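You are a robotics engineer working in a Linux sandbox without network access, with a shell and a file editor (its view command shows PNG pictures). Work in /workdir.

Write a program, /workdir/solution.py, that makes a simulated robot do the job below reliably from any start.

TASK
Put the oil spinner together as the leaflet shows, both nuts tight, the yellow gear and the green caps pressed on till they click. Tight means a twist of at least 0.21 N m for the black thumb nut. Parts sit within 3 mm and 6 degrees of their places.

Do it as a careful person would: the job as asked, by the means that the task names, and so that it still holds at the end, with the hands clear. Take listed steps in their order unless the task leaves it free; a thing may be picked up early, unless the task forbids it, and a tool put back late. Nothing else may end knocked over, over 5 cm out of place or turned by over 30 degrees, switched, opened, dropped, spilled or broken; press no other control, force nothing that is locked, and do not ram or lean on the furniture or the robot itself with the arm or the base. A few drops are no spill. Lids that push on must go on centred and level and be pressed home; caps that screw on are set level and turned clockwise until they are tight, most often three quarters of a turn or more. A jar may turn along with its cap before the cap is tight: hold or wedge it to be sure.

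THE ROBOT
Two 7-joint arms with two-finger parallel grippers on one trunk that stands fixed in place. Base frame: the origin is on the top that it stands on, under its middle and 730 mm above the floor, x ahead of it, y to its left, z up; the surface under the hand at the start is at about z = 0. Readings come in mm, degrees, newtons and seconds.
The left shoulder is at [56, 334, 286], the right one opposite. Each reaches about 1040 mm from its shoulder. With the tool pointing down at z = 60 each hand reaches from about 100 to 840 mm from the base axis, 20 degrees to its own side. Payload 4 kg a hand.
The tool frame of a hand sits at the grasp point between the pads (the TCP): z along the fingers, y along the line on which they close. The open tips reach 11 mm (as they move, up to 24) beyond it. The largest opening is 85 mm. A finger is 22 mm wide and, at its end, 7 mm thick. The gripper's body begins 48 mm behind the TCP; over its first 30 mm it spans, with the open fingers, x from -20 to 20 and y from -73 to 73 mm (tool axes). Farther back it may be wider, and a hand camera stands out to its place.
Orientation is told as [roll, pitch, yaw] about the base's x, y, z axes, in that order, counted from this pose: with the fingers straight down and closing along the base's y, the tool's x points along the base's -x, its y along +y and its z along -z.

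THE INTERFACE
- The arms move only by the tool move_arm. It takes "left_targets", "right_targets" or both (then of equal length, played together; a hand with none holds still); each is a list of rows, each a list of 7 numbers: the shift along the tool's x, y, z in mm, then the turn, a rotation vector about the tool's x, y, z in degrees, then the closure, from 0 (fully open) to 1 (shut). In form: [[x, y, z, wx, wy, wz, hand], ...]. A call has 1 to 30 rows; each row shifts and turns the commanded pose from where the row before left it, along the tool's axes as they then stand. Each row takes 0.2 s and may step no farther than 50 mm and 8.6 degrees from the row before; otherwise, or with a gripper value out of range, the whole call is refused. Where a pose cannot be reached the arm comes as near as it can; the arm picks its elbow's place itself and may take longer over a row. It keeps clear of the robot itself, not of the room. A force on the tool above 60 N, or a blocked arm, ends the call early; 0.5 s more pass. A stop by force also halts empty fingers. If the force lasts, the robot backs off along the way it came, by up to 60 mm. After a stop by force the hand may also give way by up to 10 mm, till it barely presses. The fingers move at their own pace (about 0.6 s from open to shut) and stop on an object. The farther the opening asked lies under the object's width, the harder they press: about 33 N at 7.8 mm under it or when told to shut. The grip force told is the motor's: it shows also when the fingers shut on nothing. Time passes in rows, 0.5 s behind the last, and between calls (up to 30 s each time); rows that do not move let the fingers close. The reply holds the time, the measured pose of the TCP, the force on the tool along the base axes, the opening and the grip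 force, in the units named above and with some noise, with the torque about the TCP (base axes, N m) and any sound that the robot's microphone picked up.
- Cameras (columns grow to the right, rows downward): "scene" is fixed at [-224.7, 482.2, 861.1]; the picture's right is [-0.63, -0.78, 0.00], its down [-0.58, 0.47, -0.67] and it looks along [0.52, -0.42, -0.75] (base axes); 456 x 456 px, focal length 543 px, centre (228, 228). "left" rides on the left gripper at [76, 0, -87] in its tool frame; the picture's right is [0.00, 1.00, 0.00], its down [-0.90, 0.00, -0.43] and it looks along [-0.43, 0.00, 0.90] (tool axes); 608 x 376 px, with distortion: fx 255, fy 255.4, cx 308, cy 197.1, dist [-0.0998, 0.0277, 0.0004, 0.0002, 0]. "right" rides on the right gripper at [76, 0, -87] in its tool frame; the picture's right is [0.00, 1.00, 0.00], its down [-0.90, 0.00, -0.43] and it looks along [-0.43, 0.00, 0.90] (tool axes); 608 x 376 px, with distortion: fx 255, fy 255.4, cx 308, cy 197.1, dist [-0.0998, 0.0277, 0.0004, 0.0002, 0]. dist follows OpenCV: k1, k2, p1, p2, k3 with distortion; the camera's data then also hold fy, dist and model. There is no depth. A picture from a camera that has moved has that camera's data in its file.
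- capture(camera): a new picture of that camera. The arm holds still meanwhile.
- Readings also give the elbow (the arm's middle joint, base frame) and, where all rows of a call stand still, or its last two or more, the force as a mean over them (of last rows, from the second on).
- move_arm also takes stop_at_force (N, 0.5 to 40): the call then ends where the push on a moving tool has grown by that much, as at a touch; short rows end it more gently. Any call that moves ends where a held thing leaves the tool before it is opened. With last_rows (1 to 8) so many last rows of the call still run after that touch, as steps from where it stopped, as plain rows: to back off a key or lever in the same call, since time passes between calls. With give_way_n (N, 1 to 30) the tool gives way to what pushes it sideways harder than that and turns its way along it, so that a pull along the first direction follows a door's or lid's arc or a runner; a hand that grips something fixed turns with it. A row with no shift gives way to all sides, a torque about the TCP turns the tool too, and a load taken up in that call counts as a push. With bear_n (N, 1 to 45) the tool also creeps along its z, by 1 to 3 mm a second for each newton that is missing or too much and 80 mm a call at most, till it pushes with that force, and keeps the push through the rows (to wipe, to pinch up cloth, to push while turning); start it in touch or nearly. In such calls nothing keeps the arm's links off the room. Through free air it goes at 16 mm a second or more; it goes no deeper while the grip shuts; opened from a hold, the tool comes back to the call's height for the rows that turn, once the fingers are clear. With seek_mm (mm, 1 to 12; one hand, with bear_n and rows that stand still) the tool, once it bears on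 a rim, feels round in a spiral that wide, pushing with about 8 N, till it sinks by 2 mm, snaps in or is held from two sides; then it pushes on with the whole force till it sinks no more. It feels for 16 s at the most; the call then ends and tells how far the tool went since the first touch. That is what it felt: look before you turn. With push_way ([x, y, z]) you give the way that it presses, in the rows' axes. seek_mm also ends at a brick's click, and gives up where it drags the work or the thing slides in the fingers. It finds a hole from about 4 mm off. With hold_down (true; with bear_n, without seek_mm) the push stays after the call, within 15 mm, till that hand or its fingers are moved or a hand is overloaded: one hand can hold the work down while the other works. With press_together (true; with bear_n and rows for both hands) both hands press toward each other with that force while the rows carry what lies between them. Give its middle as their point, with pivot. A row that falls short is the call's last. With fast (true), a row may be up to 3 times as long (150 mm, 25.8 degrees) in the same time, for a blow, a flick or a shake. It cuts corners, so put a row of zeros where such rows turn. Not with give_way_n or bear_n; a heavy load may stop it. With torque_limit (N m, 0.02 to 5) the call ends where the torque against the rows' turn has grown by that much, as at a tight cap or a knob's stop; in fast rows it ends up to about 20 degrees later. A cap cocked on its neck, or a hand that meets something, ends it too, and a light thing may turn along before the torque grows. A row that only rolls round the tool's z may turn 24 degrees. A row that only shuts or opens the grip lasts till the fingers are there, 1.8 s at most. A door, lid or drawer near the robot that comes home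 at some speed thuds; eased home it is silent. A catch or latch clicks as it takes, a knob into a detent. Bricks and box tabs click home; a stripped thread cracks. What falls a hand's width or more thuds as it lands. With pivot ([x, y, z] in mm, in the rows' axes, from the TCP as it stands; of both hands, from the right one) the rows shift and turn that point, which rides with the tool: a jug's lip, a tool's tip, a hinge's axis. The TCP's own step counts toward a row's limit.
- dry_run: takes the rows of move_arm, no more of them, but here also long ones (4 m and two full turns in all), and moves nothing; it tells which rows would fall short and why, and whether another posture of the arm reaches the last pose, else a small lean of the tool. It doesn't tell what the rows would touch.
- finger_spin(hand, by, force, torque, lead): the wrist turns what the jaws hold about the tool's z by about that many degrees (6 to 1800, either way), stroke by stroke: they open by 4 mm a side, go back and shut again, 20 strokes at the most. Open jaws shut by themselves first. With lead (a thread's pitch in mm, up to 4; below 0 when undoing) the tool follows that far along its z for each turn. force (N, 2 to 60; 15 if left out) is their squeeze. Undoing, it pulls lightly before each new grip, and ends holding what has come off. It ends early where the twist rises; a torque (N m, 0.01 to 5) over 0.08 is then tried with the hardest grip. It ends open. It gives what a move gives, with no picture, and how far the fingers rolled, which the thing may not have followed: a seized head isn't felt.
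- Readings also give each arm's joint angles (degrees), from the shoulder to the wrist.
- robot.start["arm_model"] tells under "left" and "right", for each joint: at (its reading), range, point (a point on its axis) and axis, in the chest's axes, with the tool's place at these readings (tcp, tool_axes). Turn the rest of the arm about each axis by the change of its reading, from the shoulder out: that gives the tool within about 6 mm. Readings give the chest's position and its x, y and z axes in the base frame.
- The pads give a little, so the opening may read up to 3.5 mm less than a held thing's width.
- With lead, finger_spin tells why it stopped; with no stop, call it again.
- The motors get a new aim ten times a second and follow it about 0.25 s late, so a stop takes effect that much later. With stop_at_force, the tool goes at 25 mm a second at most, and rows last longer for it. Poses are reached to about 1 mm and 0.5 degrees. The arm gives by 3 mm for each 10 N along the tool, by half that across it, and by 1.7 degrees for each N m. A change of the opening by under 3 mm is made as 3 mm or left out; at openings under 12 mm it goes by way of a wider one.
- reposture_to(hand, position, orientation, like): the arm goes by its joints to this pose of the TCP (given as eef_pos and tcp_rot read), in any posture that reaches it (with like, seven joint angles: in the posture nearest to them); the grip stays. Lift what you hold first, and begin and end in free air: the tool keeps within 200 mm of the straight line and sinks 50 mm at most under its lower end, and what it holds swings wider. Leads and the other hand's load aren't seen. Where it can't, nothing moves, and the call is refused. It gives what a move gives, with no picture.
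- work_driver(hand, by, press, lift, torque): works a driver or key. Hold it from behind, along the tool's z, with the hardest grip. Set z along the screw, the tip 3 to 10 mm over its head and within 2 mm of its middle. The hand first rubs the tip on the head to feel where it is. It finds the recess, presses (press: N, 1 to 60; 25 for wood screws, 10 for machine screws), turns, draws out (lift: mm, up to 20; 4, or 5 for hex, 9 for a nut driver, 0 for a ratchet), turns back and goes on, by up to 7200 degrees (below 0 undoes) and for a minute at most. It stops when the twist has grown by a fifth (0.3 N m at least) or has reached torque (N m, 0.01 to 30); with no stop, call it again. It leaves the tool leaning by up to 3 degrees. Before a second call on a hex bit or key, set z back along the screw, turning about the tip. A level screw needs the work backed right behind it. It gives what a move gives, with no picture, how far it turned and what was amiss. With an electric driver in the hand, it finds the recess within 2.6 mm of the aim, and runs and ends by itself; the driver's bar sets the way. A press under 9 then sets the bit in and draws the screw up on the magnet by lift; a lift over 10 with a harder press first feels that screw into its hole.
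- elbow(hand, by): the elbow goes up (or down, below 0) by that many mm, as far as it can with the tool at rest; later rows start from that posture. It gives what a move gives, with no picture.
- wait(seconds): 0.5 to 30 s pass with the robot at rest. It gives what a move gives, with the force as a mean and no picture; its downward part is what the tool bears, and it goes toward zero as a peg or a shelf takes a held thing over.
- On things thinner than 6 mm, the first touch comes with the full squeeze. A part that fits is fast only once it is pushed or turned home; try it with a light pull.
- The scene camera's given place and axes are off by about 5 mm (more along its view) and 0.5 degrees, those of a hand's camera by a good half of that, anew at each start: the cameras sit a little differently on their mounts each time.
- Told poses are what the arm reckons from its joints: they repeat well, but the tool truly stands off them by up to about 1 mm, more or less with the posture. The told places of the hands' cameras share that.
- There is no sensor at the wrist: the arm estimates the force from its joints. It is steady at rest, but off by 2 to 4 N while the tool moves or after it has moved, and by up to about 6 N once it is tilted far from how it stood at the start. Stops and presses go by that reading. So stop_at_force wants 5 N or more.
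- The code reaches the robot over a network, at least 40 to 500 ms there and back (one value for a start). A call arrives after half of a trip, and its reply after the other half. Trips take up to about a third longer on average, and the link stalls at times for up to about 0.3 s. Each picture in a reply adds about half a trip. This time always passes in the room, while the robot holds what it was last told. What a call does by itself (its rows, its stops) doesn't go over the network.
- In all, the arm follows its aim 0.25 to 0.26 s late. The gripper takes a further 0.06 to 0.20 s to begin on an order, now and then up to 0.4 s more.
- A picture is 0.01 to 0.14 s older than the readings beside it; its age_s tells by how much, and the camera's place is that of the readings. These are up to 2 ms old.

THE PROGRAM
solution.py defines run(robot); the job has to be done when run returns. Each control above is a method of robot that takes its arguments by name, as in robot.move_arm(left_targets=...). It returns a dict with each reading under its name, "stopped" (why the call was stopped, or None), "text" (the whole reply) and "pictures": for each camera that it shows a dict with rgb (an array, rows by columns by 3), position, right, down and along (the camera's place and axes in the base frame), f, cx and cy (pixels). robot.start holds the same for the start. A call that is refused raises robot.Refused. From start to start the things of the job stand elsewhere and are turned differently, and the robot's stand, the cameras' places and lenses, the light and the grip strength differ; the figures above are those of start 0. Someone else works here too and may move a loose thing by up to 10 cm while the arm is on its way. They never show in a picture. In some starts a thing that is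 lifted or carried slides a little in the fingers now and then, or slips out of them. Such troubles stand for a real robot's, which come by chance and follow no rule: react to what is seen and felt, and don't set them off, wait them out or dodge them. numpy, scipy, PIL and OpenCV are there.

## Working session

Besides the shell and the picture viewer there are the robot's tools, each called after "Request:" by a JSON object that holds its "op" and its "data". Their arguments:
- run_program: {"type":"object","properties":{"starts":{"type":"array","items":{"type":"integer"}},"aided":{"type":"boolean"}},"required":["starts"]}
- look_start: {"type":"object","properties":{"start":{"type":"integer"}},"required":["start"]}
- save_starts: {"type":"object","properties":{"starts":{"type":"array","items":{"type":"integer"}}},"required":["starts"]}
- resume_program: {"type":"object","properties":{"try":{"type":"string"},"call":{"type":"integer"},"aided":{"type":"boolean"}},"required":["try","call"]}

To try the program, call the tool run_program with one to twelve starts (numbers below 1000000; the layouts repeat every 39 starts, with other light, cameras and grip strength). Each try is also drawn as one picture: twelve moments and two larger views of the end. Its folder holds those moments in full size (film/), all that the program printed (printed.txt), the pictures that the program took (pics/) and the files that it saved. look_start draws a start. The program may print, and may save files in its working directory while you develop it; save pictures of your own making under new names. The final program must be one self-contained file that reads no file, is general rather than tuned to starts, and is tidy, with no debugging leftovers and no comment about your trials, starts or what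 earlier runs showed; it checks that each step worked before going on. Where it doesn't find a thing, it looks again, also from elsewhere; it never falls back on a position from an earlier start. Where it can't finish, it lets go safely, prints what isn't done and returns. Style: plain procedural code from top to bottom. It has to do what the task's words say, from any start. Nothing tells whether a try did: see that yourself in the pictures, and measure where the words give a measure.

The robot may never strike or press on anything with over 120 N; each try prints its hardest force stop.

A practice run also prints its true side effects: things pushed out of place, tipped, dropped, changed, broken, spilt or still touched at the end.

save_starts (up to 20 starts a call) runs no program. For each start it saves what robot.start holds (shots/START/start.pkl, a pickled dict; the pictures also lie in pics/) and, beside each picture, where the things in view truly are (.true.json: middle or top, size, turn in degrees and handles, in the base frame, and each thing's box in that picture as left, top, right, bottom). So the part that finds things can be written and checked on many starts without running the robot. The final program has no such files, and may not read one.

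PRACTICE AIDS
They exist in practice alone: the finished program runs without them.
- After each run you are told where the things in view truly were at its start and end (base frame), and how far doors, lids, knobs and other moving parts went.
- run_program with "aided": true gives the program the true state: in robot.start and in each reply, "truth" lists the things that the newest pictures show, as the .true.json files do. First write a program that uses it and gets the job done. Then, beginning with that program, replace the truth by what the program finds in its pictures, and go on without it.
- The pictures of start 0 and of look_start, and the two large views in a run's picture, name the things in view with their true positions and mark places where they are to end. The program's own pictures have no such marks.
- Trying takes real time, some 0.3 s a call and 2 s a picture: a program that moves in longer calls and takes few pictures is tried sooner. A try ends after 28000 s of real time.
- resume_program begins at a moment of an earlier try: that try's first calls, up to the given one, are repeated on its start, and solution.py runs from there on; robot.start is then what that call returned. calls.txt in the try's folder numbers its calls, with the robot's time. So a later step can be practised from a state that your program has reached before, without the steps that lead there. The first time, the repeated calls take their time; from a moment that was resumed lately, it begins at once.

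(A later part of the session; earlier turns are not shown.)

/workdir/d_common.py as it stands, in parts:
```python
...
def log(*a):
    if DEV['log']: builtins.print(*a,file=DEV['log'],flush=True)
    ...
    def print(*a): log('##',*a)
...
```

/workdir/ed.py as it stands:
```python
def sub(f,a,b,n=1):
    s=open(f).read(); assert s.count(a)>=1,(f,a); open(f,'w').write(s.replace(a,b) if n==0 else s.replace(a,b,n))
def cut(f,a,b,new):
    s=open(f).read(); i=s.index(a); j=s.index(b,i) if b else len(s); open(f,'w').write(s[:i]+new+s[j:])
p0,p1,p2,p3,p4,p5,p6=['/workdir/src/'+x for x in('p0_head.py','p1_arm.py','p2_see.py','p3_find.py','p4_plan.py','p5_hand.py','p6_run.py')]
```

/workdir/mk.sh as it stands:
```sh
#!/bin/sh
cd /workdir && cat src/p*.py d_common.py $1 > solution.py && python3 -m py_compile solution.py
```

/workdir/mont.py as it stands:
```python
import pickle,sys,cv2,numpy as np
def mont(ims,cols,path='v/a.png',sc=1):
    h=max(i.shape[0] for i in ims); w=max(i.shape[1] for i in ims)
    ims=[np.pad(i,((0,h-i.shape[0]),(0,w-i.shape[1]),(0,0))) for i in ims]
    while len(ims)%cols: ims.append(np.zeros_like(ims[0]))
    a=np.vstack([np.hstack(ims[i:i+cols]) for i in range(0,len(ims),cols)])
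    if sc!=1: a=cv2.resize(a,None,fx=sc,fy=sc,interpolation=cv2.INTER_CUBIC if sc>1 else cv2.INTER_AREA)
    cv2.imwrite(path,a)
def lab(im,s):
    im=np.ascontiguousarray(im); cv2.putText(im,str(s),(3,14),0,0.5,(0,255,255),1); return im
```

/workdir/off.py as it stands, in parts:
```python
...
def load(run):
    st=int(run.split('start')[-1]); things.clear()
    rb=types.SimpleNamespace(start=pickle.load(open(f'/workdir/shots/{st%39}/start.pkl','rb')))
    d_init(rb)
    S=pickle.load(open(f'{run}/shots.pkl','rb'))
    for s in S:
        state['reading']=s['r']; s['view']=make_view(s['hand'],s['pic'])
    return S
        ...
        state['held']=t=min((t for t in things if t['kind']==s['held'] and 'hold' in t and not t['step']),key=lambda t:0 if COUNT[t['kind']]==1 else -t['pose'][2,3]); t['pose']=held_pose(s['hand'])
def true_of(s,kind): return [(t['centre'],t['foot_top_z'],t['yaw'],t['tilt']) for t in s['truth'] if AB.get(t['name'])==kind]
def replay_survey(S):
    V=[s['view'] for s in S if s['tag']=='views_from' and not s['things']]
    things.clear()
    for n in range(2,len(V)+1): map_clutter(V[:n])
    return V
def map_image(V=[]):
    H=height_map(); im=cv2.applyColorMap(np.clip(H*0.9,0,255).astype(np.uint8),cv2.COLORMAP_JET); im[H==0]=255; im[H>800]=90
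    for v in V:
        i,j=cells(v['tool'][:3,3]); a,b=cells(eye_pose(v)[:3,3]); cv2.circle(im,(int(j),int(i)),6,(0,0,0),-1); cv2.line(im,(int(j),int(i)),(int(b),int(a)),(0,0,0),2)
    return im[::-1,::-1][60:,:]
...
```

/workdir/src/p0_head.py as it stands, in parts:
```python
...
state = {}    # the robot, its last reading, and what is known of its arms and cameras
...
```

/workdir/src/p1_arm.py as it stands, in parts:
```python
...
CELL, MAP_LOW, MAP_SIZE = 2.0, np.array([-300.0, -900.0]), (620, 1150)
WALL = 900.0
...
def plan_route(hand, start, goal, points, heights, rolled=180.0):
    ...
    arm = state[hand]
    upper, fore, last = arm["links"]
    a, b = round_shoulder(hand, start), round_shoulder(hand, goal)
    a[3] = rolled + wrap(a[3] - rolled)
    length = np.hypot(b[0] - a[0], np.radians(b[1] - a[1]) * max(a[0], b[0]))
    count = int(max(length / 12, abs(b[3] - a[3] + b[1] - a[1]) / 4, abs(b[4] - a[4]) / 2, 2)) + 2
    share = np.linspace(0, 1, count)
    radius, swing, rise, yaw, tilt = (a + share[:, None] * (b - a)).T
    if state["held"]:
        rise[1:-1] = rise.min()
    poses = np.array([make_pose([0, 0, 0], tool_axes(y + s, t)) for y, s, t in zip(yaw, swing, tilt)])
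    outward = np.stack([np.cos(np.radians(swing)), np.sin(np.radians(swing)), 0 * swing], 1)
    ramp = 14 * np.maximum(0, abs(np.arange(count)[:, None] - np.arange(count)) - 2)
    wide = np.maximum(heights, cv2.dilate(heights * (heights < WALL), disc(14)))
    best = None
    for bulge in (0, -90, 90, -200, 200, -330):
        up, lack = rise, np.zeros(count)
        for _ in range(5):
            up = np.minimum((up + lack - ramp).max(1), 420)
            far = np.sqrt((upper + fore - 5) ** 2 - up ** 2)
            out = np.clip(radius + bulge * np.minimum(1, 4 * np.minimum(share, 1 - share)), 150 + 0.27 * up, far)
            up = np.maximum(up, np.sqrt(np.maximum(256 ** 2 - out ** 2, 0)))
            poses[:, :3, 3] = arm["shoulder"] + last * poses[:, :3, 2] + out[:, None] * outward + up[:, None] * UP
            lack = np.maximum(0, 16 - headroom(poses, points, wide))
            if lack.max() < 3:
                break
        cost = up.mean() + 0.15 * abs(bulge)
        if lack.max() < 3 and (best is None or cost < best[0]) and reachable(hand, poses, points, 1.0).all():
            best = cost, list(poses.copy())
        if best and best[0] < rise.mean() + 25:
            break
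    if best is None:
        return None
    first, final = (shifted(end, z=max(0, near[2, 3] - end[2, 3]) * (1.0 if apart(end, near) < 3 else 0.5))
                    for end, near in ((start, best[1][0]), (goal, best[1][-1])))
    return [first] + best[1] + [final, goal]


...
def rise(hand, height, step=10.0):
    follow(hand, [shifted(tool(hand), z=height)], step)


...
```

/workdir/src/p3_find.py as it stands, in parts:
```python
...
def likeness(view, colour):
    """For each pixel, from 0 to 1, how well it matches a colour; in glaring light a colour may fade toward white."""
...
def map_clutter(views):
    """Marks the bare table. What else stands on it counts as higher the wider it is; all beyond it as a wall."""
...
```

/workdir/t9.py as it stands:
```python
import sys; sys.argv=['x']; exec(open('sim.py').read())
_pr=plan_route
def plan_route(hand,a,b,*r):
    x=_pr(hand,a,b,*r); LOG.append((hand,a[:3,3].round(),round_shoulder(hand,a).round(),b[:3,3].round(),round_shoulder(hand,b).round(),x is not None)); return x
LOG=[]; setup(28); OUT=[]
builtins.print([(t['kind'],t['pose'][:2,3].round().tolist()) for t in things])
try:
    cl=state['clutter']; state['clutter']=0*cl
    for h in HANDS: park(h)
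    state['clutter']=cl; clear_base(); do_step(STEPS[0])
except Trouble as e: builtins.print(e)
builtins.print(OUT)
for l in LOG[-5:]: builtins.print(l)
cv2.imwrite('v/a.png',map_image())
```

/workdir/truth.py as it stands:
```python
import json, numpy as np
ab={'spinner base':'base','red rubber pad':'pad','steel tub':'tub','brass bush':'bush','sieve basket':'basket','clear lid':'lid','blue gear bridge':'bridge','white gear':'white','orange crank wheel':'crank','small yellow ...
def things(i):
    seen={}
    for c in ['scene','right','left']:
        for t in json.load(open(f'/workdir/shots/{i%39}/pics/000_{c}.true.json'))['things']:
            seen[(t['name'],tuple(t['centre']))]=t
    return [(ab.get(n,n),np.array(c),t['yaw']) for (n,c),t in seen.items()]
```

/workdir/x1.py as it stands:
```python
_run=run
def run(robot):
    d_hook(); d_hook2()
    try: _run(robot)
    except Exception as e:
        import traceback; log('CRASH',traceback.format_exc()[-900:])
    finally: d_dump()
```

```bash
cd /workdir; cat > /tmp/e.py <<'EOF'
from ed import *
sub(p1,'''    if state["held"]:
        rise[1:-1] = rise.min()
''','''    low = np.concatenate([rise[:1], np.full(count - 2, rise.min()), rise[-1:]])
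''')
sub(p1,'''    for bulge in (0, -90, 90, -200, 200, -330):
        up, lack = rise, np.zeros(count)
''','''    for least, bulge in product([low, rise] if state["held"] else [rise], (0, -90, 90, -200, 200, -330)):
        up, lack = least, np.zeros(count)
''')
sub(p1,'best[0] < rise.mean() + 25','best[0] < least.mean() + 25')
EOF
python3 /tmp/e.py; python3 t9.py | tail -6;  ./mk.sh x1.py
```

```text
['bush:l9/t20>(60,-204)', 'pad:r13/t30>(-60,-588)', 'pad:r0']
('right', array([ -60., -588.,   52.]), array([ 285., -115.,   75.,  175.,    0.]), array([208., -70.,  98.]), array([299.,  60., 121., 251.,   0.]), True)
('right', array([ 370., -280.,  320.]), array([314.,   9., 344., 300.,   0.]), array([233., -72., 215.]), array([311.,  56., 239., 300.,   0.]), True)
('right', array([ 370., -280.,  320.]), array([314.,   9., 344., 111.,   0.]), array([183., -68., 215.]), array([289.,  65., 239., 111.,   0.]), True)
('right', array([208., -70.,  61.]), array([299.,  60.,  84., 251.,   0.]), array([233., -72., 215.]), array([311.,  56., 239., 300.,   0.]), True)
('right', array([233., -72., 215.]), array([311.,  56., 239., 300.,   0.]), array([183., -68., 215.]), array([289.,  65., 239., 111.,   0.]), True)
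```

Request:
{"op": "run_program", "data": {"starts": [7,10,13,28,11,12], "aided": true}}

```text
start 7: the program ran to its end; ended at 1825 s after 817 calls; force stops 0; side effects: none; picture: runs/027_start7/film.png
truly, at the start (base frame, mm): spinner base middle [189.0, 177.0, 77.0], turned -169.0 degrees; red rubber pad middle [127.0, 40.0, 5.0], turned 18.0 degrees; steel tub middle [197.0, 382.0, 37.0], turned 86.0 degrees; brass bush middle [123.0, -85.0, 5.0], turned 23.0 degrees; sieve basket middle [409.0, 475.0, 50.0], turned -86.0 degrees; clear lid middle [384.0, -105.0, 13.0], turned -177.0 degrees; blue gear bridge middle [430.0, 241.0, 19.0], turned -93.0 degrees; white gear middle [362.0, 34.0, 6.0], turned -139.0 degrees; orange crank wheel middle [250.0, -144.0, 23.0], turned 167.0 degrees; small yellow gear middle [367.0, 310.0, 12.0], turned 7.0 degrees; black thumb nut middle [260.0, 612.0, 8.0], turned -80.0 degrees; black thumb nut middle [489.0, 354.0, 8.0], turned 150.0 degrees; green axle cap middle [488.0, 156.0, 9.0], turned -30.0 degrees; green axle cap middle [481.0, 255.0, 9.0], turned -143.0 degrees; leaflet middle [630.0, 209.0, 133.0], turned -90.0 degrees
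truly, at the end (base frame, mm): spinner base middle [189.0, 177.0, 77.0], turned -169.0 degrees; steel tub middle [218.0, 181.0, 61.0], turned 95.0 degrees; sieve basket middle [217.0, 182.0, 100.0], turned -152.0 degrees; clear lid middle [218.0, 182.0, 105.0], turned -162.0 degrees; blue gear bridge middle [189.0, 178.0, 141.0], turned -169.0 degrees; white gear middle [188.0, 178.0, 140.0], turned 179.0 degrees; orange crank wheel middle [139.0, 168.0, 157.0], turned -169.0 degrees; small yellow gear middle [217.0, 182.0, 147.0], turned -64.0 degrees; black thumb nut middle [70.0, 153.0, 142.0], turned -98.0 degrees; black thumb nut middle [308.0, 200.0, 142.0], turned -60.0 degrees; green axle cap middle [139.0, 168.0, 156.0], turned 154.0 degrees; green axle cap middle [188.0, 178.0, 156.0], turned 18.0 degrees

start 10: the program ran to its end; ended at 1697 s after 710 calls; force stops 0; side effects: none; picture: runs/027_start10/film.png
truly, at the start (base frame, mm): spinner base middle [278.0, 140.0, 77.0], turned -92.0 degrees; red rubber pad middle [166.0, -63.0, 5.0], turned -71.0 degrees; steel tub middle [262.0, 404.0, 37.0], turned -83.0 degrees; brass bush middle [226.0, -194.0, 5.0], turned -108.0 degrees; sieve basket middle [532.0, 439.0, 50.0], turned -107.0 degrees; clear lid middle [479.0, -169.0, 13.0], turned 91.0 degrees; blue gear bridge middle [389.0, 168.0, 19.0], turned -88.0 degrees; white gear middle [475.0, 0.0, 6.0], turned 98.0 degrees; orange crank wheel middle [141.0, 99.0, 23.0], turned 138.0 degrees; small yellow gear middle [337.0, -40.0, 12.0], turned -111.0 degrees; black thumb nut middle [427.0, 441.0, 8.0], turned -91.0 degrees; black thumb nut middle [117.0, 191.0, 8.0], turned -140.0 degrees; green axle cap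 middle [482.0, 125.0, 9.0], turned -1.0 degrees; green axle cap middle [464.0, 291.0, 9.0], turned 31.0 degrees; leaflet middle [614.0, 138.0, 133.0], turned -91.0 degrees; short brown divider middle [432.0, -380.0, 27.0], turned -90.0 degrees
truly, at the end (base frame, mm): spinner base middle [277.0, 140.0, 77.0], turned -92.0 degrees; steel tub middle [278.0, 168.0, 61.0], turned -163.0 degrees; sieve basket middle [278.0, 168.0, 100.0], turned -154.0 degrees; clear lid middle [279.0, 168.0, 108.0], turned 105.0 degrees; blue gear bridge middle [277.0, 139.0, 141.0], turned -92.0 degrees; white gear middle [277.0, 139.0, 140.0], turned 7.0 degrees; orange crank wheel middle [275.0, 88.0, 157.0], turned -92.0 degrees; small yellow gear middle [278.0, 168.0, 147.0], turned -115.0 degrees; black thumb nut middle [281.0, 261.0, 142.0], turned -148.0 degrees; black thumb nut middle [274.0, 19.0, 142.0], turned -168.0 degrees; green axle cap middle [275.0, 89.0, 156.0], turned 124.0 degrees; green axle cap middle [277.0, 138.0, 156.0], turned 124.0 degrees

start 13: the program ran to its end; ended at 1635 s after 731 calls; force stops 0; side effects: none; picture: runs/027_start13/film.png
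truly, at the start (base frame, mm): spinner base middle [206.0, 98.0, 77.0], turned -92.0 degrees; red rubber pad middle [93.0, -37.0, 5.0], turned -105.0 degrees; steel tub middle [142.0, 477.0, 37.0], turned -96.0 degrees; brass bush middle [65.0, 178.0, 5.0], turned 12.0 degrees; sieve basket middle [435.0, 448.0, 50.0], turned 101.0 degrees; clear lid middle [382.0, -155.0, 13.0], turned -89.0 degrees; blue gear bridge middle [352.0, 166.0, 19.0], turned -90.0 degrees; white gear middle [322.0, -286.0, 6.0], turned -68.0 degrees; orange crank wheel middle [186.0, -169.0, 23.0], turned -85.0 degrees; small yellow gear middle [119.0, -174.0, 12.0], turned 125.0 degrees; black thumb nut middle [283.0, 353.0, 8.0], turned -56.0 degrees; black thumb nut middle [355.0, -30.0, 8.0], turned 14.0 degrees; green axle cap middle [81.0, 58.0, 9.0], turned -153.0 degrees; green axle cap middle [234.0, -94.0, 9.0], turned -66.0 degrees; leaflet middle [582.0, 124.0, 133.0], turned -90.0 degrees; short brown divider middle [382.0, -380.0, 27.0], turned -90.0 degrees
truly, at the end (base frame, mm): spinner base middle [206.0, 97.0, 77.0], turned -92.0 degrees; steel tub middle [207.0, 127.0, 61.0], turned 113.0 degrees; sieve basket middle [207.0, 126.0, 100.0], turned 40.0 degrees; clear lid middle [208.0, 127.0, 105.0], turned -76.0 degrees; blue gear bridge middle [207.0, 98.0, 141.0], turned -92.0 degrees; white gear middle [208.0, 97.0, 140.0], turned 110.0 degrees; orange crank wheel middle [206.0, 47.0, 157.0], turned -91.0 degrees; small yellow gear middle [207.0, 126.0, 147.0], turned 53.0 degrees; black thumb nut middle [210.0, 218.0, 142.0], turned -88.0 degrees; black thumb nut middle [203.0, -24.0, 142.0], turned 25.0 degrees; green axle cap middle [207.0, 97.0, 156.0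], turned -146.0 degrees; green axle cap middle [206.0, 47.0, 156.0], turned -44.0 degrees

start 28: the program ran to its end; ended at 1686 s after 778 calls; force stops 0; side effects: none; picture: runs/027_start28/film.png
truly, at the start (base frame, mm): spinner base middle [206.0, -99.0, 77.0], turned -94.0 degrees; red rubber pad middle [-29.0, -260.0, 5.0], turned -72.0 degrees; steel tub middle [70.0, 178.0, 37.0], turned 109.0 degrees; brass bush middle [78.0, -80.0, 5.0], turned 3.0 degrees; sieve basket middle [258.0, 173.0, 50.0], turned -163.0 degrees; clear lid middle [279.0, -358.0, 13.0], turned -146.0 degrees; blue gear bridge middle [305.0, -89.0, 19.0], turned -90.0 degrees; white gear middle [-8.0, -148.0, 6.0], turned 137.0 degrees; orange crank wheel middle [19.0, -437.0, 23.0], turned -67.0 degrees; small yellow gear middle [354.0, -119.0, 12.0], turned 98.0 degrees; black thumb nut middle [391.0, 111.0, 8.0], turned -101.0 degrees; black thumb nut middle [368.0, 2.0, 8.0], turned -21.0 degrees; green axle cap middle [350.0, -179.0, 9.0], turned 29.0 degrees; green axle cap middle [97.0, -158.0, 9.0], turned 45.0 degrees; leaflet middle [534.0, -90.0, 133.0], turned -90.0 degrees; long cream divider middle [408.0, -580.0, 27.0], turned -90.0 degrees
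truly, at the end (base frame, mm): spinner base middle [206.0, -99.0, 77.0], turned -94.0 degrees; steel tub middle [209.0, -71.0, 61.0], turned 74.0 degrees; sieve basket middle [209.0, -70.0, 100.0], turned 176.0 degrees; clear lid middle [210.0, -71.0, 105.0], turned -132.0 degrees; blue gear bridge middle [207.0, -100.0, 141.0], turned -94.0 degrees; white gear middle [206.0, -101.0, 140.0], turned 116.0 degrees; orange crank wheel middle [203.0, -151.0, 157.0], turned -94.0 degrees; small yellow gear middle [209.0, -70.0, 147.0], turned 58.0 degrees; black thumb nut middle [216.0, 22.0, 142.0], turned -70.0 degrees; black thumb nut middle [197.0, -220.0, 142.0], turned 39.0 degrees; green axle cap middle [203.0, -151.0, 156.0], turned -6.0 degrees; green axle cap middle [207.0, -101.0, 156.0], turned 101.0 degrees

start 11: the program ran to its end; ended at 156 s after 74 calls; force stops 0; side effects: none; picture: runs/027_start11/film.png
truly, at the start (base frame, mm): spinner base middle [295.0, 326.0, 77.0], turned -95.0 degrees; red rubber pad middle [150.0, 300.0, 5.0], turned 9.0 degrees; steel tub middle [136.0, 511.0, 37.0], turned -4.0 degrees; brass bush middle [302.0, 71.0, 5.0], turned -134.0 degrees; sieve basket middle [422.0, 670.0, 50.0], turned 136.0 degrees; clear lid middle [428.0, -7.0, 13.0], turned -89.0 degrees; blue gear bridge middle [410.0, 330.0, 19.0], turned -88.0 degrees; white gear middle [292.0, 1.0, 6.0], turned 10.0 degrees; orange crank wheel middle [133.0, -50.0, 23.0], turned 124.0 degrees; small yellow gear middle [85.0, 186.0, 12.0], turned -70.0 degrees; black thumb nut middle [480.0, 540.0, 8.0], turned -49.0 degrees; black thumb nut middle [484.0, 419.0, 8.0], turned -141.0 degrees; green axle cap middle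 [395.0, 100.0, 9.0], turned -150.0 degrees; green axle cap middle [388.0, 539.0, 9.0], turned -29.0 degrees; leaflet middle [634.0, 310.0, 133.0], turned -90.0 degrees; pink fried cracker middle [346.0, -180.0, 38.0], turned -90.0 degrees
truly, at the end (base frame, mm): spinner base middle [295.0, 326.0, 77.0], turned -95.0 degrees; red rubber pad middle [150.0, 300.0, 5.0], turned 9.0 degrees; steel tub middle [136.0, 511.0, 37.0], turned -4.0 degrees; brass bush middle [302.0, 71.0, 5.0], turned -134.0 degrees; sieve basket middle [422.0, 670.0, 50.0], turned 136.0 degrees; clear lid middle [428.0, -7.0, 13.0], turned -89.0 degrees; blue gear bridge middle [410.0, 330.0, 19.0], turned -88.0 degrees; white gear middle [292.0, 1.0, 6.0], turned 10.0 degrees; orange crank wheel middle [133.0, -50.0, 23.0], turned 124.0 degrees; small yellow gear middle [85.0, 186.0, 12.0], turned -70.0 degrees; black thumb nut middle [480.0, 540.0, 8.0], turned -49.0 degrees; black thumb nut middle [484.0, 419.0, 8.0], turned -141.0 degrees; green axle cap middle [395.0, 100.0, 9.0], turned -150.0 degrees; green axle cap middle [388.0, 539.0, 9.0], turned -29.0 degrees; leaflet middle [639.0, -380.0, 133.0], turned -90.0 degrees

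start 12: the program ran to its end; ended at 1725 s after 769 calls; force stops 0; side effects: none; picture: runs/027_start12/film.png
truly, at the start (base frame, mm): spinner base middle [159.0, 666.0, 77.0], turned 134.0 degrees; red rubber pad middle [187.0, 411.0, 5.0], turned -65.0 degrees; steel tub middle [257.0, 998.0, 37.0], turned -9.0 degrees; brass bush middle [214.0, 333.0, 5.0], turned -74.0 degrees; sieve basket middle [416.0, 846.0, 50.0], turned -90.0 degrees; clear lid middle [482.0, 299.0, 13.0], turned 178.0 degrees; blue gear bridge middle [424.0, 599.0, 19.0], turned -78.0 degrees; white gear middle [230.0, 278.0, 6.0], turned 108.0 degrees; orange crank wheel middle [336.0, 311.0, 23.0], turned 1.0 degrees; small yellow gear middle [274.0, 386.0, 12.0], turned 106.0 degrees; black thumb nut middle [563.0, 879.0, 8.0], turned -90.0 degrees; black thumb nut middle [325.0, 481.0, 8.0], turned -59.0 degrees; green axle cap middle [448.0, 417.0, 9.0], turned 34.0 degrees; green axle cap middle [510.0, 821.0, 9.0], turned 23.0 degrees; pink fried cracker middle [346.0, 120.0, 38.0], turned -90.0 degrees; yellow fried cracker middle [290.0, 120.0, 38.0], turned -90.0 degrees
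truly, at the end (base frame, mm): spinner base middle [159.0, 666.0, 77.0], turned 134.0 degrees; steel tub middle [180.0, 646.0, 61.0], turned 17.0 degrees; sieve basket middle [179.0, 646.0, 100.0], turned -75.0 degrees; clear lid middle [179.0, 646.0, 105.0], turned -123.0 degrees; blue gear bridge middle [159.0, 667.0, 141.0], turned 135.0 degrees; white gear middle [158.0, 668.0, 140.0], turned -58.0 degrees; orange crank wheel middle [122.0, 704.0, 157.0], turned 135.0 degrees; small yellow gear middle [179.0, 646.0, 147.0], turned -149.0 degrees; black thumb nut middle [244.0, 580.0, 142.0], turned -125.0 degrees; black thumb nut middle [74.0, 752.0, 142.0], turned -38.0 degrees; green axle cap middle [123.0, 703.0, 156.0], turned 131.0 degrees; green axle cap middle [158.0, 668.0, 156.0], turned 0.0 degrees
```

```bash
cd /workdir; python3 rep.py 027 | cut -c1-200
```

```text
===== 027_start10
   27 pad 133 t283 follow/rise r [166.0, -63.9, 51.9] op 47.6 0.0 z=29.5 ['stopped in row 3 (right hand): the held thing left the tool; the commanded pose is now the measured one']
   28 ## red pad: the right hand did not arrive (stopped in row 3 (right hand): the held thing left the tool; the commanded pose is now the measured one)
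   30 LOCATE pad 0.95 [166.0, -63.0, -0.0] 0 [([166.0, -63.0], 0.0, -64.0, 0)] [0.08, 0.06]
   31 ## LIES pad 3 lean 0 sup 0.66 ev 71 col 1.00 [166.0, -63.0, -0.0] [([166.0, -63.0], 0.0, -64.0, 0)]
   53 hold tub:r0 true [-3.2, -1.5, 2.1] 1 used [0.0, 0.0, 0.0] sup 0.49
   56 tub 231 t470 slide_on/put_on r [211.9, 191.4, 100.4] op 2.4 26.8 z=24.7 ['the right tool went since the first touch: [0.1, 2.6, -16.0]', 'stopped in row 2 (right hand): it sa
   146 hold yel:r3 true [-0.1, 0.8, -0.3] 0 used [0.0, 0.0, 0.0] sup 0.43
   177 INSPECT left [([277.1, 140.0], -91.9, 0.47), ([276.3, 139.5], -92.02, 0.59)]
   211 ## The oil spinner is together.
   bri:r1 pad:r0 pad:r0 tub:r0 bus:l1 bas:l0 lid:l0 bri:l3 nut:l0 nut:r1 yel:r3 whi:r4 cra:r1 cap:l4 cap:l5/t10 cap:l2
===== 027_start11
   0 ## red pad: the right hand has no way to [ 171. -723.  305.]
   1 ## red pad: the right hand has no way to [ 370. -280.  320.]
   2 ## red pad: the right hand has no way to [ 370. -280.  320.]
   3 ## red pad: the right hand has no way to [ 370. -280.  320.]
   4 ## red pad: the right hand has no way to [ 370. -280.  320.]
   5 ## red pad: the right hand has no way to [ 370. -280.  320.]
   6 ## red pad: the right hand has no way to [ 370. -280.  320.]
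   7 ## red pad: the right hand has no way to [ 370. -280.  320.]
   8 ## the right hand has no way to [ 370. -280.  320.]
   9 ## Not put on: red pad, steel tub, brass bush, sieve basket, lid, gear bridge, thumb nut, thumb nut, yellow gear, white gear, crank wheel, green cap, green cap
   
===== 027_start12
   83 ## lid: the lid is not where it was
   84 LOCATE lid 0.96 [576.0, 298.0, -0.0] 0 [([578.0, 298.0], 0.0, 178.0, 0)] [0.12, 0.1]
   85 ## LIES lid 3 lean 0 sup 0.71 ev 136 col -1.00 [577.0, 298.0, -0.0] [([578.0, 298.0], 0.0, 178.0, 0)]
   167 yellow 552 t1350 slide_on/put_on l [179.3, 644.2, 164.3] op 22.3 36.9 z=136.0 ['the left tool went since the first touch: [1.0, -3.6, -13.8]', 'stopped in row 2 (left hand): it 
   177 hold whi:r0 true [-2.7, -0.9, 0.6] 0 used [0.0, 0.0, 0.0] sup 0.64
   238 ## The oil spinner is together.
   pad:r8/t20 pad:l0 tub:l0 bus:r0 bus:l1 bas:l0 lid:l0 lid:l0 bri:l0 nut:l15/t30 nut:l0 nut:l0 yel:l4/t10 yel:l0 whi:r0 whi:l1 cra:l0 cap:l5/t10 cap:l1 cap:l1
===== 027_start13
   35 hold pad:r24/t30 true [-2.2, -0.3, 1.8] 0 used [-1.7, 0.1, 2.9] sup 0.7
   127 nut 466 t837 slide_on/put_on r [210.7, 218.0, 169.5] op 29.9 33.8 z=141.2 ['the right tool went since the first touch: [1.2, -1.6, -12.4]', 'stopped in row 2 (right hand): it
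   133 ## thumb nut: the thumb nut is not home
   135 nut 488 t1034 lower/make_fast r [209.7, 219.1, 163.1] op 44.4 0.0  
   136 nut 489 t1062 screw_down/make_fast r [211.6, 218.5, 163.9] op 44.7 0.1  ['fingers rolled: 213.0', 'strokes: 4', 'stopped: the twist at the wrist rose to the torque asked for'
   149 nut 525 t1119 slide_on/put_on r [202.4, -23.6, 168.9] op 27.5 37.4 z=140.4 ['the right tool went since the first touch: [1.1, -3.1, -12.0]', 'stopped in row 2 (right hand): i
   219 ## The oil spinner is together.
   bri:r0 cap:r8/t20 pad:r24/t30 pad:l1 tub:l4/t8 bus:r1 bas:l0 lid:l0 bri:l0 nut:r2 nut:r0 yel:l1 whi:l1 cra:l0 cap:l1 cap:l9
===== 027_start28
   30 ## LIES bridge 3 lean 0 sup 0.68 ev 165 col 0.96 [444.0, -397.0, 0.0] [([444.0, -397.0], 0.0, 121.0, 0)]
   219 ## The oil spinner is together.
   bus:l8/t20 bri:r7 pad:r12/t30 pad:r0 tub:r0 bus:l1 bas:l0 lid:l3/t8 bri:r1 nut:r1 nut:l1 yel:l0 whi:l3/t8 cra:r13/t30 cra:r0 cap:l3 cap:l1
===== 027_start7
   38 tub 178 t350 slide_on/put_on r [275.5, 142.9, 100.4] op 3.6 27.6 z=24.2 ['the right tool went since the first touch: [0.0, -1.5, -15.7]', 'stopped in row 2 (right hand): it s
   62 hold bas:l1 true [-2.7, -0.4, 0.4] 0 used [0.0, 0.0, 0.0] sup 0.66
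   65 basket 282 t527 slide_on/put_on l [218.9, 179.3, 145.4] op 7.7 30.6 z=50.1 ['the left tool went since the first touch: [0.6, -2.3, -18.2]', 'stopped in row 2 (left hand): it san
   76 hold lid:l0 true [0.7, 0.4, 4.7] 1 used [0.5, -0.6, 3.6] sup 0.81
   114 nut 431 t792 slide_on/put_on l [307.9, 199.7, 169.5] op 30.0 24.7 z=141.4 ['the left tool went since the first touch: [-1.8, 0.4, -12.1]', 'stopped in row 2 (left hand): it s
   146 ## yellow gear: the yellow gear is not where it was
   147 LOCATE yellow 0.76 [314.0, 308.0, -0.0] 0 [([313.0, 307.0], 0.0, 16.0, 0)] [0.06, 0.06]
   148 ## LIES yellow 3 lean 0 sup 0.57 ev 33 col 1.00 [314.0, 307.0, -0.0] [([313.0, 307.0], 0.0, 16.0, 0)]
   180 hold cra:r2 true [6.4, -5.4, 30.5] 0 used [0.0, 0.0, 0.0] sup 0
   181 ## crank wheel: the crank wheel has slipped from the fingers
   183 LOCATE crank 0.83 [258.0, -139.0, -0.0] 161 [([258.0, -140.0], 0.0, 161.0, 0)] [0.07, 0.07]
   184 ## LIES crank 3 lean 0 sup 0.75 ev 133 col 0.86 [258.0, -140.0, -0.0] [([258.0, -140.0], 0.0, 161.0, 0)]
   226 ## The oil spinner is together.
   pad:r4/t8 tub:r0 bus:r1 bas:l1 lid:l0 bri:r6 nut:l6/t10 nut:l0 nut:l4/t10 nut:r1 yel:r2 yel:r2 whi:r0 cra:r2 cra:r1 cap:l4 cap:l3
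```

```bash
cd /workdir; grep -nE "HOME (tub|lid|basket)|STEP lid" -A0 runs/027_start10/log.txt | sed -E 's/np.float64\(([^)]*)\)/\1/g' | cut -c1-220; sed -n '/STEP lid/,/STEP bridge/p' runs/027_start10/log.txt | sed -E 's/np.float64\(([^)]*)\)/\1/g'| cut -c1-200; sed -n 128,134p runs/027_start13/log.txt | sed -E 's/np.float64\(([^)]*)\)/\1/g'| cut -c1-240; cat > t9.py <<'EOF'
exec(open('off.py').read())
S=load('runs/027_start10'); last=None
for s in S:
    t=[(x['centre'],x['foot_top_z'],x['tilt']) for x in s['truth'] if x['name'] in('clear lid','steel tub') and x['centre'][2]>55]
    if t!=last and len(t)==2: print(s['n'],t); last=t
S=load('runs/027_start11'); V=replay_survey(S)
im=cv2.resize(np.ascontiguousarray(map_image(V)),None,fx=0.9,fy=0.9)
print([ (v['camera'],v['tool'][:3,3].round()) for v in V])
b=np.hstack([cv2.resize(v['rgb'][...,::-1].astype(np.uint8),None,fx=0.56,fy=0.56) for v in V[-3:]])
mont([im,b],1)
EOF
python3 t9.py
```

```text
60:   HOME tub True 24.0 [(0.67, [-0.1, -0.5, 0.0]), (0.61, [-0.6, -0.3, 1.5]), (0.46, [0.2, 0.0, 5.2])] col 0.96 [([278.0, 168.0], 24.0, -162.0, 0)]
--
85:   HOME basket True 50.0 [(0.78, [-0.9, -0.0, -0.6]), (0.79, [-0.9, -0.0, -0.5]), (0.78, [-0.6, -0.1, -0.2])] col 0.97 [([278.0, 169.0], 50.0, -154.0, 0)]
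86:== STEP lid
--
98:   HOME lid True 92.0 [(0.62, [1.4, -0.6, 2.4]), (0.62, [1.4, -0.6, 2.6]), (0.59, [1.1, -0.7, 3.3])] col 0.94 [([279.0, 168.0], 91.0, 105.0, 3)]
== STEP lid
TAKE lid left cost 0.5 tilt 0 w 32 open 46.0
353 t699 lower/take l [478.9, -168.5, 39.2] F [-0.7, -1.3, 1.2] op 46.0 0.1  
358 t705 set_fingers/take l [478.8, -168.1, 35.2] F [0.2, -1.1, 0.9] op 32.0 26.4  
     true-believed lid [1.  0.5 0. ] tilt 0
     seen-believed [(0.77, [0.6, 0.0, -0.1]), (0.76, [0.6, 0.0, -0.0]), (0.62, [0.6, 0.0, 0.4])] used [0. 0. 0.] col -1.00
     true-believed lid [ 0.4 -0.2 -0.4] tilt 0
     seen-believed [(0.72, [0.2, 0.1, -0.7]), (0.72, [0.2, 0.1, -0.7]), (0.3, [0.2, 0.1, 11.0])] used [0. 0. 0.] col -1.00
367 t726 lower/slide_on l [278.2, 169.0, 147.9] F [-0.2, 0.9, -0.2] op 32.0 25.6 z=112.7 
368 t730 lower/slide_on l [278.6, 168.9, 130.1] F [-0.1, 0.6, 1.7] op 32.0 26.1 z=94.9 ['stopped in row 15 (left hand): FORCE']
369 t731 set_fingers/let_go l [278.9, 168.9, 130.0] F [0.1, 0.2, 1.0] op 44.4 0.1 z=94.8 
   INSPECT left [([277.6, 139.8], -91.83, 0.62)]
   HOME lid True 92.0 [(0.62, [1.4, -0.6, 2.4]), (0.62, [1.4, -0.6, 2.6]), (0.59, [1.1, -0.7, 3.3])] col 0.94 [([279.0, 168.0], 91.0, 105.0, 3)]
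== STEP bridge
466 t837 slide_on/put_on r [210.7, 218.0, 169.5] F [0.4, 2.1, -0.3] op 29.9 33.8 z=141.2 ['the right tool went since the first touch: [1.2, -1.6, -12.4]', 'stopped in row 2 (right hand): it sank and bears again, or is held from two sides; t
467 t900 screw_down/put_on r [211.3, 217.8, 170.4] F [1.2, 1.0, 0.7] op 44.4 0.1  ['fingers rolled: 900.0', 'strokes: 6']
468 t972 screw_down/put_on r [211.1, 217.7, 171.5] F [1.4, 2.3, 0.1] op 44.7 0.1  ['fingers rolled: 900.0', 'strokes: 6']
469 t1003 screw_down/put_on r [210.6, 218.2, 174.7] F [1.2, 1.7, -1.4] op 7.2 41.9  ['fingers rolled: 180.0', 'strokes: 2', 'stopped: the grip shut on nothing']
   INSPECT right [([205.2, 98.1], -91.99, 0.63), ([206.8, 99.0], -92.04, 0.64)]
   HOME nut True 134.0 [(0.57, [0.5, -0.6, 1.7]), (0.58, [0.5, -0.8, 2.3]), (0.27, [0.1, -0.3, 8.4])] col 0.88 [([209.0, 220.0], 162.0, -58.0, 0)]
## thumb nut: the thumb nut is not home
362 [([278.0, 168.0, 61.0], [24.0, 98.0], 0), ([278.0, 168.0, 171.0], [158.0, 185.0], 0)]
373 [([278.0, 168.0, 61.0], [24.0, 98.0], 0), ([279.0, 168.0, 108.0], [91.0, 125.0], 3)]
445 [([278.0, 168.0, 61.0], [24.0, 98.0], 0), ([279.0, 168.0, 108.0], [92.0, 124.0], 3)]
[('left', array([370., 280., 320.])), ('left', array([370., 280., 320.])), ('left', array([460., 579., 305.])), ('left', array([123., 705., 306.])), ('left', array([103., 129., 305.])), ('left', array([396., 124., 305.])), ('left', array([627.,  84., 306.])), ('left', array([620., 660., 306.])), ('right', array([ 369., -281.,  320.])), ('right', array([ 370., -280.,  320.])), ('right', array([ 381., -537.,  305.])), ('right', array([  95., -531.,  305.])), ('right', array([  93., -130.,  306.])), ('right', array([ 423., -738.,  304.])), ('right', array([ 669., -564.,  305.]))]
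```

View /workdir/v/a.png

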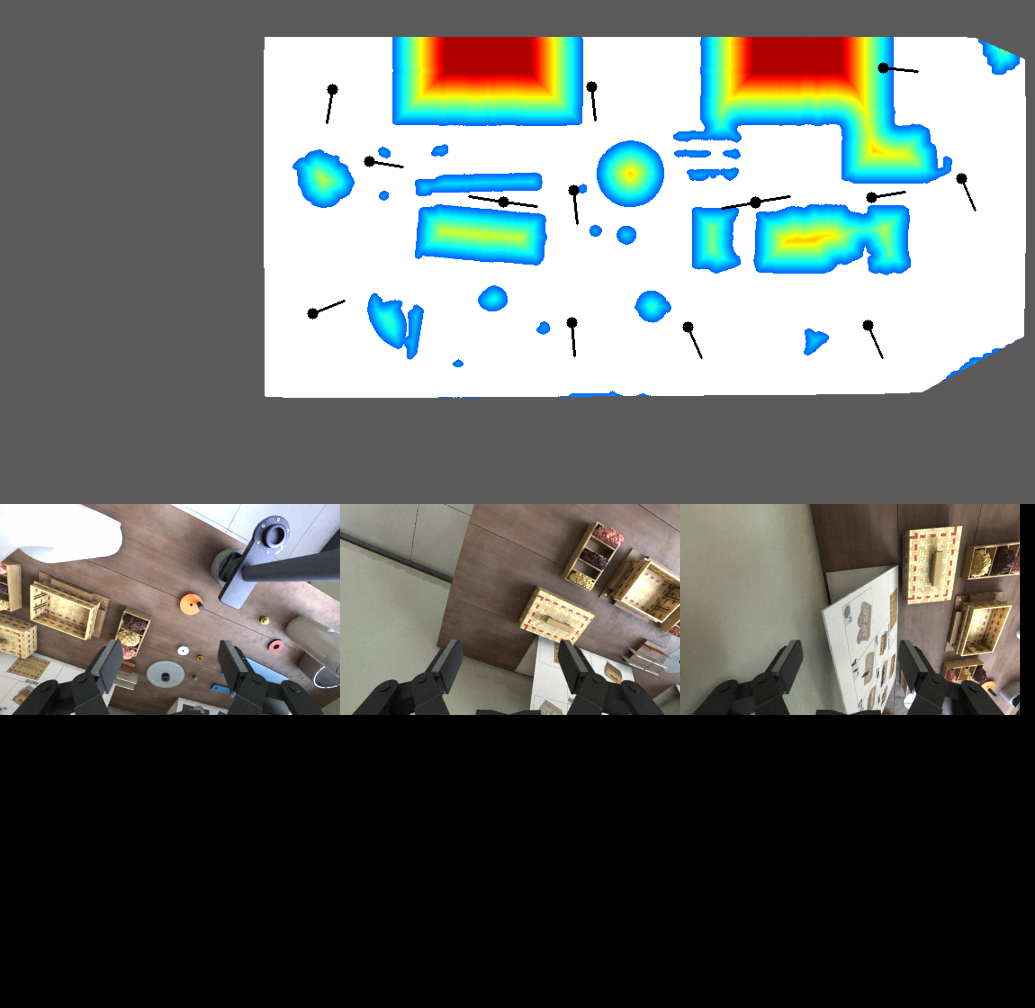

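```bash
cd /workdir; cat > t9.py <<'EOF'
exec(open('off.py').read())
S=load('runs/027_start11'); V=[s['view'] for s in S]; ims=[]
for n in range(2,15):
    map_clutter(V[:n])
    if n in (10,11,14): ims.append(cv2.resize(np.ascontiguousarray(map_image(V[:n])),None,fx=0.45,fy=0.45))
    r=np.argwhere(state['clutter']<WALL); print(n,r.min(0)*2+MAP_LOW,r.max(0)*2+MAP_LOW)
for v in (V[9],V[10],V[13]):
    im=v['rgb'][...,::-1].astype(np.uint8).copy(); im[likeness(v,'table')>0.5]//=np.array([1,3,3],np.uint8); ims.append(cv2.resize(im,None,fx=0.85,fy=0.85))
mont(ims,3)
EOF
python3 t9.py
```

```text
2 [ -64. -412.] [734. 692.]
3 [ -64. -412.] [734. 814.]
4 [ -64. -412.] [734. 810.]
5 [ -64. -412.] [734. 810.]
6 [ -64. -412.] [734. 810.]
7 [ -64. -412.] [736. 810.]
8 [ -64. -412.] [736. 812.]
9 [ -64. -758.] [736. 812.]
10 [ -64. -758.] [736. 812.]
11 [ -64. -758.] [736. 812.]
12 [ -64. -878.] [736. 812.]
13 [ -64. -878.] [736. 812.]
14 [ -64. -880.] [814. 812.]
```

View /workdir/v/a.png

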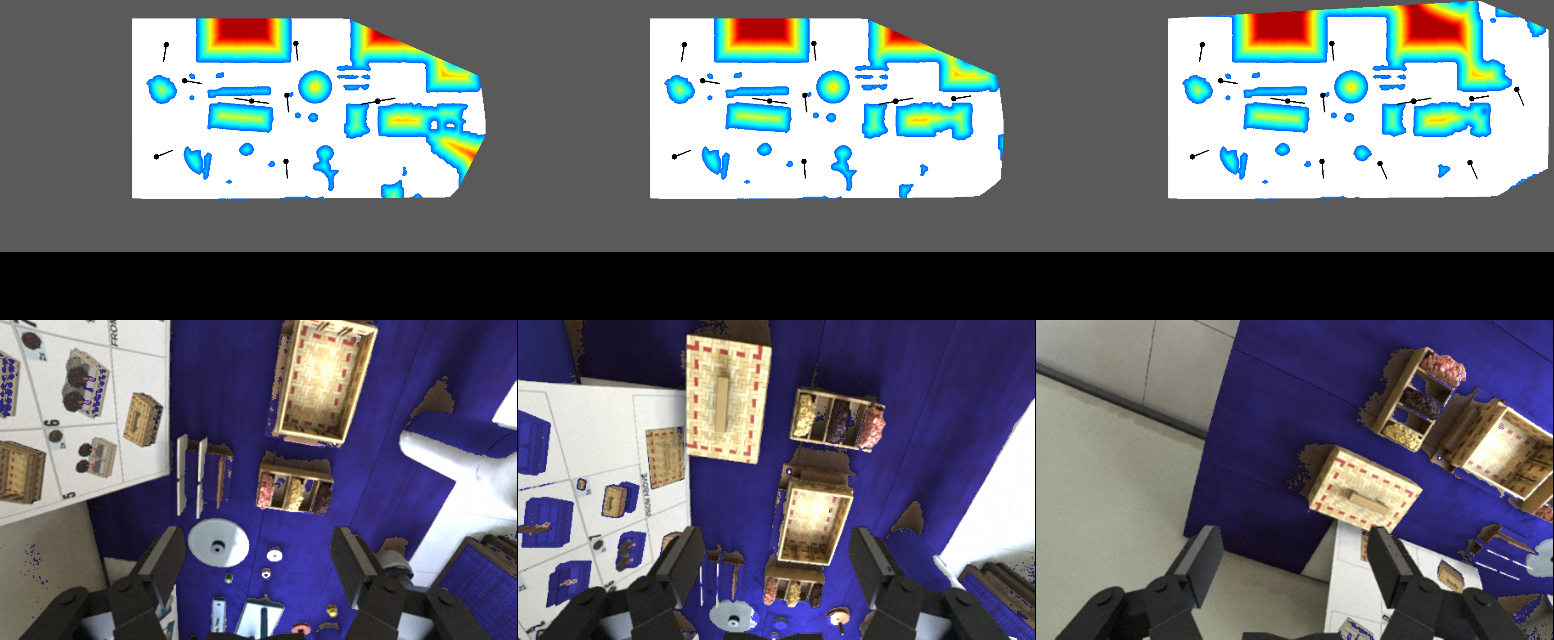

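```bash
cd /workdir; cat > st.py <<'EOF'
import re,glob,sys,collections,numpy as np
seat=dict(pad=14,tub=24,bush=40,basket=50,lid=92,bridge=122,nut=134,yellow=135,white=134,crank=134,cap=147)
Z=collections.defaultdict(list);F=collections.defaultdict(list);N=[]
for d in sorted(sum((glob.glob('/workdir/runs/'+a+'*') for a in sys.argv[1:]),[])):
    try: L=re.sub(r'np.float\d+\((.*?)\)',r'\1',open(d+'/log.txt').read()).split('\n')
    except: continue
    k=None; n=[]
    for l in L:
        if l.startswith('== STEP'):
            k=l.split()[-1]
            if n: N.append((d[-11:],n)); n=[]
        if 'let_go' in l and 'z=' in l and k:
            z=float(re.search(r'z=(\S+)',l)[1])-seat[k]
            if abs(z)<10: Z[k].append(round(z,1))
        if 'HOME' in l and 'True' in l:
            f=re.findall(r'\(([\d.]+), \[(.*?)\]\)',l)
            if f: F[k].append(float(max(((float(s)-0.03*i,p) for i,(s,p) in enumerate(f)))[1].split(',')[2]))
        if k=='nut' and ('slide_on' in l or 'screw_down/' in l):
            z=re.search(r'\[.*?, .*?, (.*?)\]',l)[1]; r=re.search(r'rolled: ([\d]+)',l); n.append(z+('/'+r[1] if r else '')+' o'+re.search(r'op (\d+)',l)[1])
for k in seat: print(k,'felt',sorted(Z[k]),'\n     seen',sorted(F[k]))
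for n in N[-14:]: print(*n)
EOF
python3 st.py 022 023 026 027
```

```text
pad felt [-2.9, -1.0, -1.0, -1.0, -0.9, -0.9, -0.9, -0.8, -0.8, -0.8, -0.7, -0.7, -0.7, -0.6, -0.6, -0.5, -0.5, -0.4, -0.2] 
     seen [-1.7, -1.4, -1.3, -1.2, -1.0, -0.9, -0.8, -0.7, -0.6, -0.6, -0.5, -0.5, -0.5, -0.3, -0.3, -0.2, -0.2, -0.1, 0.1]
tub felt [-1.2, -0.8, -0.8, -0.6, -0.2, -0.2, -0.1, -0.1, 0.0, 0.0, 0.0, 0.1, 0.1, 0.1, 0.2, 0.3, 0.4, 1.0, 1.8] 
     seen [-0.4, -0.2, -0.1, -0.0, 0.0, 0.1, 0.1, 0.2, 0.2, 0.2, 0.2, 0.2, 0.2, 0.2, 0.3, 0.4, 0.4, 0.4, 0.7]
bush felt [-0.5, -0.5, -0.4, -0.3, -0.3, -0.2, -0.2, -0.2, -0.2, -0.1, -0.1, 0.0, 0.1, 0.1, 0.1, 0.1, 0.2, 0.3, 0.3] 
     seen [-0.2, -0.2, 0.0, 0.1, 0.1, 0.1, 0.3, 0.4, 0.6, 0.6, 0.7, 0.7, 0.8, 0.8, 1.0, 1.2, 1.2, 1.5, 2.0]
basket felt [-0.3, -0.2, -0.2, -0.2, -0.2, -0.1, -0.1, 0.0, 0.0, 0.1, 0.1, 0.1, 0.1, 0.2, 0.2, 0.2, 0.2, 0.3, 0.7] 
     seen [-2.2, -1.8, -1.7, -1.6, -1.2, -1.1, -0.8, -0.8, -0.8, -0.8, -0.8, -0.8, -0.8, -0.7, -0.6, -0.6, -0.6, -0.5, -0.4]
lid felt [-0.9, -0.7, -0.6, -0.6, -0.2, -0.2, -0.1, -0.1, -0.1, -0.1, -0.1, -0.1, 0.0, 0.0, 0.2, 0.3, 0.5, 0.5, 2.8] 
     seen [-0.5, -0.5, -0.4, -0.3, -0.2, -0.2, -0.0, 0.0, 0.0, 0.1, 0.1, 0.1, 0.1, 0.2, 0.2, 0.3, 0.3, 0.3, 2.4]
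bridge felt [-0.9, -0.6, -0.6, -0.1, -0.1, 0.0, 0.2, 0.2, 0.2, 0.2, 0.3, 0.3, 0.5, 0.5, 0.5, 0.6, 2.2, 2.7] 
     seen [-0.6, -0.4, -0.2, -0.2, -0.0, -0.0, -0.0, 0.1, 0.1, 0.1, 0.1, 0.1, 0.2, 0.4, 0.4, 0.5, 0.5, 0.7]
nut felt [] 
     seen [-1.0, -0.7, -0.4, -0.4, -0.2, -0.2, -0.1, -0.1, 0.0, 0.1, 0.1, 0.1, 0.2, 0.3, 0.3, 0.3, 0.4, 0.4, 0.5, 0.6, 0.6, 0.7, 0.7, 0.9, 1.0, 1.0, 1.0, 1.1, 1.1, 1.2, 1.3, 1.3, 1.5, 1.6, 1.7]
yellow felt [-5.4, -5.2, -5.1, -4.9, -4.9, -4.8, -4.7, -4.7, -4.7, -4.2, -3.7, -3.3, -2.8, -2.2, -1.9, -1.7, -1.4] 
     seen [-0.2, -0.1, 0.1, 0.3, 0.4, 0.4, 0.5, 0.5, 0.7, 0.8, 0.8, 1.2, 1.3, 1.3, 1.4, 1.4]
white felt [-1.2, -0.7, -0.6, -0.5, -0.5, -0.4, -0.3, -0.3, -0.2, -0.2, -0.2, -0.1, 0.0, 0.1, 0.2, 0.2] 
     seen [-1.4, -1.3, -1.0, -1.0, -1.0, -1.0, -0.9, -0.8, -0.6, -0.6, -0.4, -0.3, -0.3, -0.2, -0.1, 0.4]
crank felt [-0.7, -0.5, -0.3, -0.1, -0.1, -0.1, 0.0, 0.1, 0.1, 0.1, 0.1, 0.1, 0.2, 0.3, 0.4, 0.4] 
     seen [-0.5, -0.3, -0.2, -0.0, 0.0, 0.1, 0.1, 0.1, 0.1, 0.2, 0.3, 0.5, 0.5, 0.5, 0.6, 0.7]
cap felt [-6.7, -6.7, -6.3, -6.3, -6.2, -6.2, -6.1, -6.0, -5.6, -5.6, -5.5, -5.3, -5.0, -4.8, -4.8, -4.7, -4.7, -4.6, -4.5, -4.5, -4.4, -4.4, -4.2, -4.2, -3.7, -3.3, -2.9, -2.3, -1.1, -1.0, -0.4, 1.9, 3.1, 4.4, 7.6] 
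     seen [-0.5, -0.4, -0.3, -0.2, -0.2, -0.1, -0.1, -0.1, 0.0, -0.0, -0.0, 0.0, -0.0, 0.1, 0.2, 0.2, 0.2, 0.2, 0.3, 0.3, 0.3, 0.4, 0.4, 0.4, 0.6, 0.7, 0.8]
/026_start6 ['181.9 o30', '181.9 o30', '169.6 o30', '167.1/940 o44', '165.0/720 o44', '162.8/502 o45']
/026_start6 ['169.8 o27', '167.4/780 o42', '165.3/720 o42', '163.9/685 o42']
/026_start7 ['169.6 o30', '166.4/960 o44', '163.7/900 o44', '163.5/335 o45']
027_start10 ['169.8 o28', '166.7/870 o42', '164.9/730 o42', '162.6/592 o42']
027_start10 ['170.0 o29', '167.4/920 o44', '165.6/720 o44', '163.7/582 o44']
027_start12 ['170.1 o27', '166.8/970 o41', '164.0/900 o41', '162.9/309 o41']
027_start12 ['181.6 o29', '170.2 o29', '167.0/940 o44', '164.7/720 o44', '163.1/552 o44']
027_start13 ['182.0 o29', '182.0 o29', '169.5 o29', '170.4/900 o44', '171.5/900 o44', '174.7/180 o7']
027_start13 ['163.9/213 o44']
027_start13 ['181.7 o28', '181.0 o27', '168.9 o27', '165.9/930 o41', '163.1/720 o41', '161.7/515 o41']
027_start28 ['168.8 o27', '167.1/920 o42', '164.8/900 o41', '164.0/361 o41']
027_start28 ['169.6 o29', '167.2/900 o43', '164.8/900 o41', '163.7/383 o41']
/027_start7 ['182.1 o30', '181.6 o30', '169.5 o30', '165.9/960 o44', '163.3/720 o44', '162.9/515 o44']
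/027_start7 ['181.5 o28', '169.9 o28', '166.0/900 o42', '163.0/900 o42', '161.4/372 o42']
```

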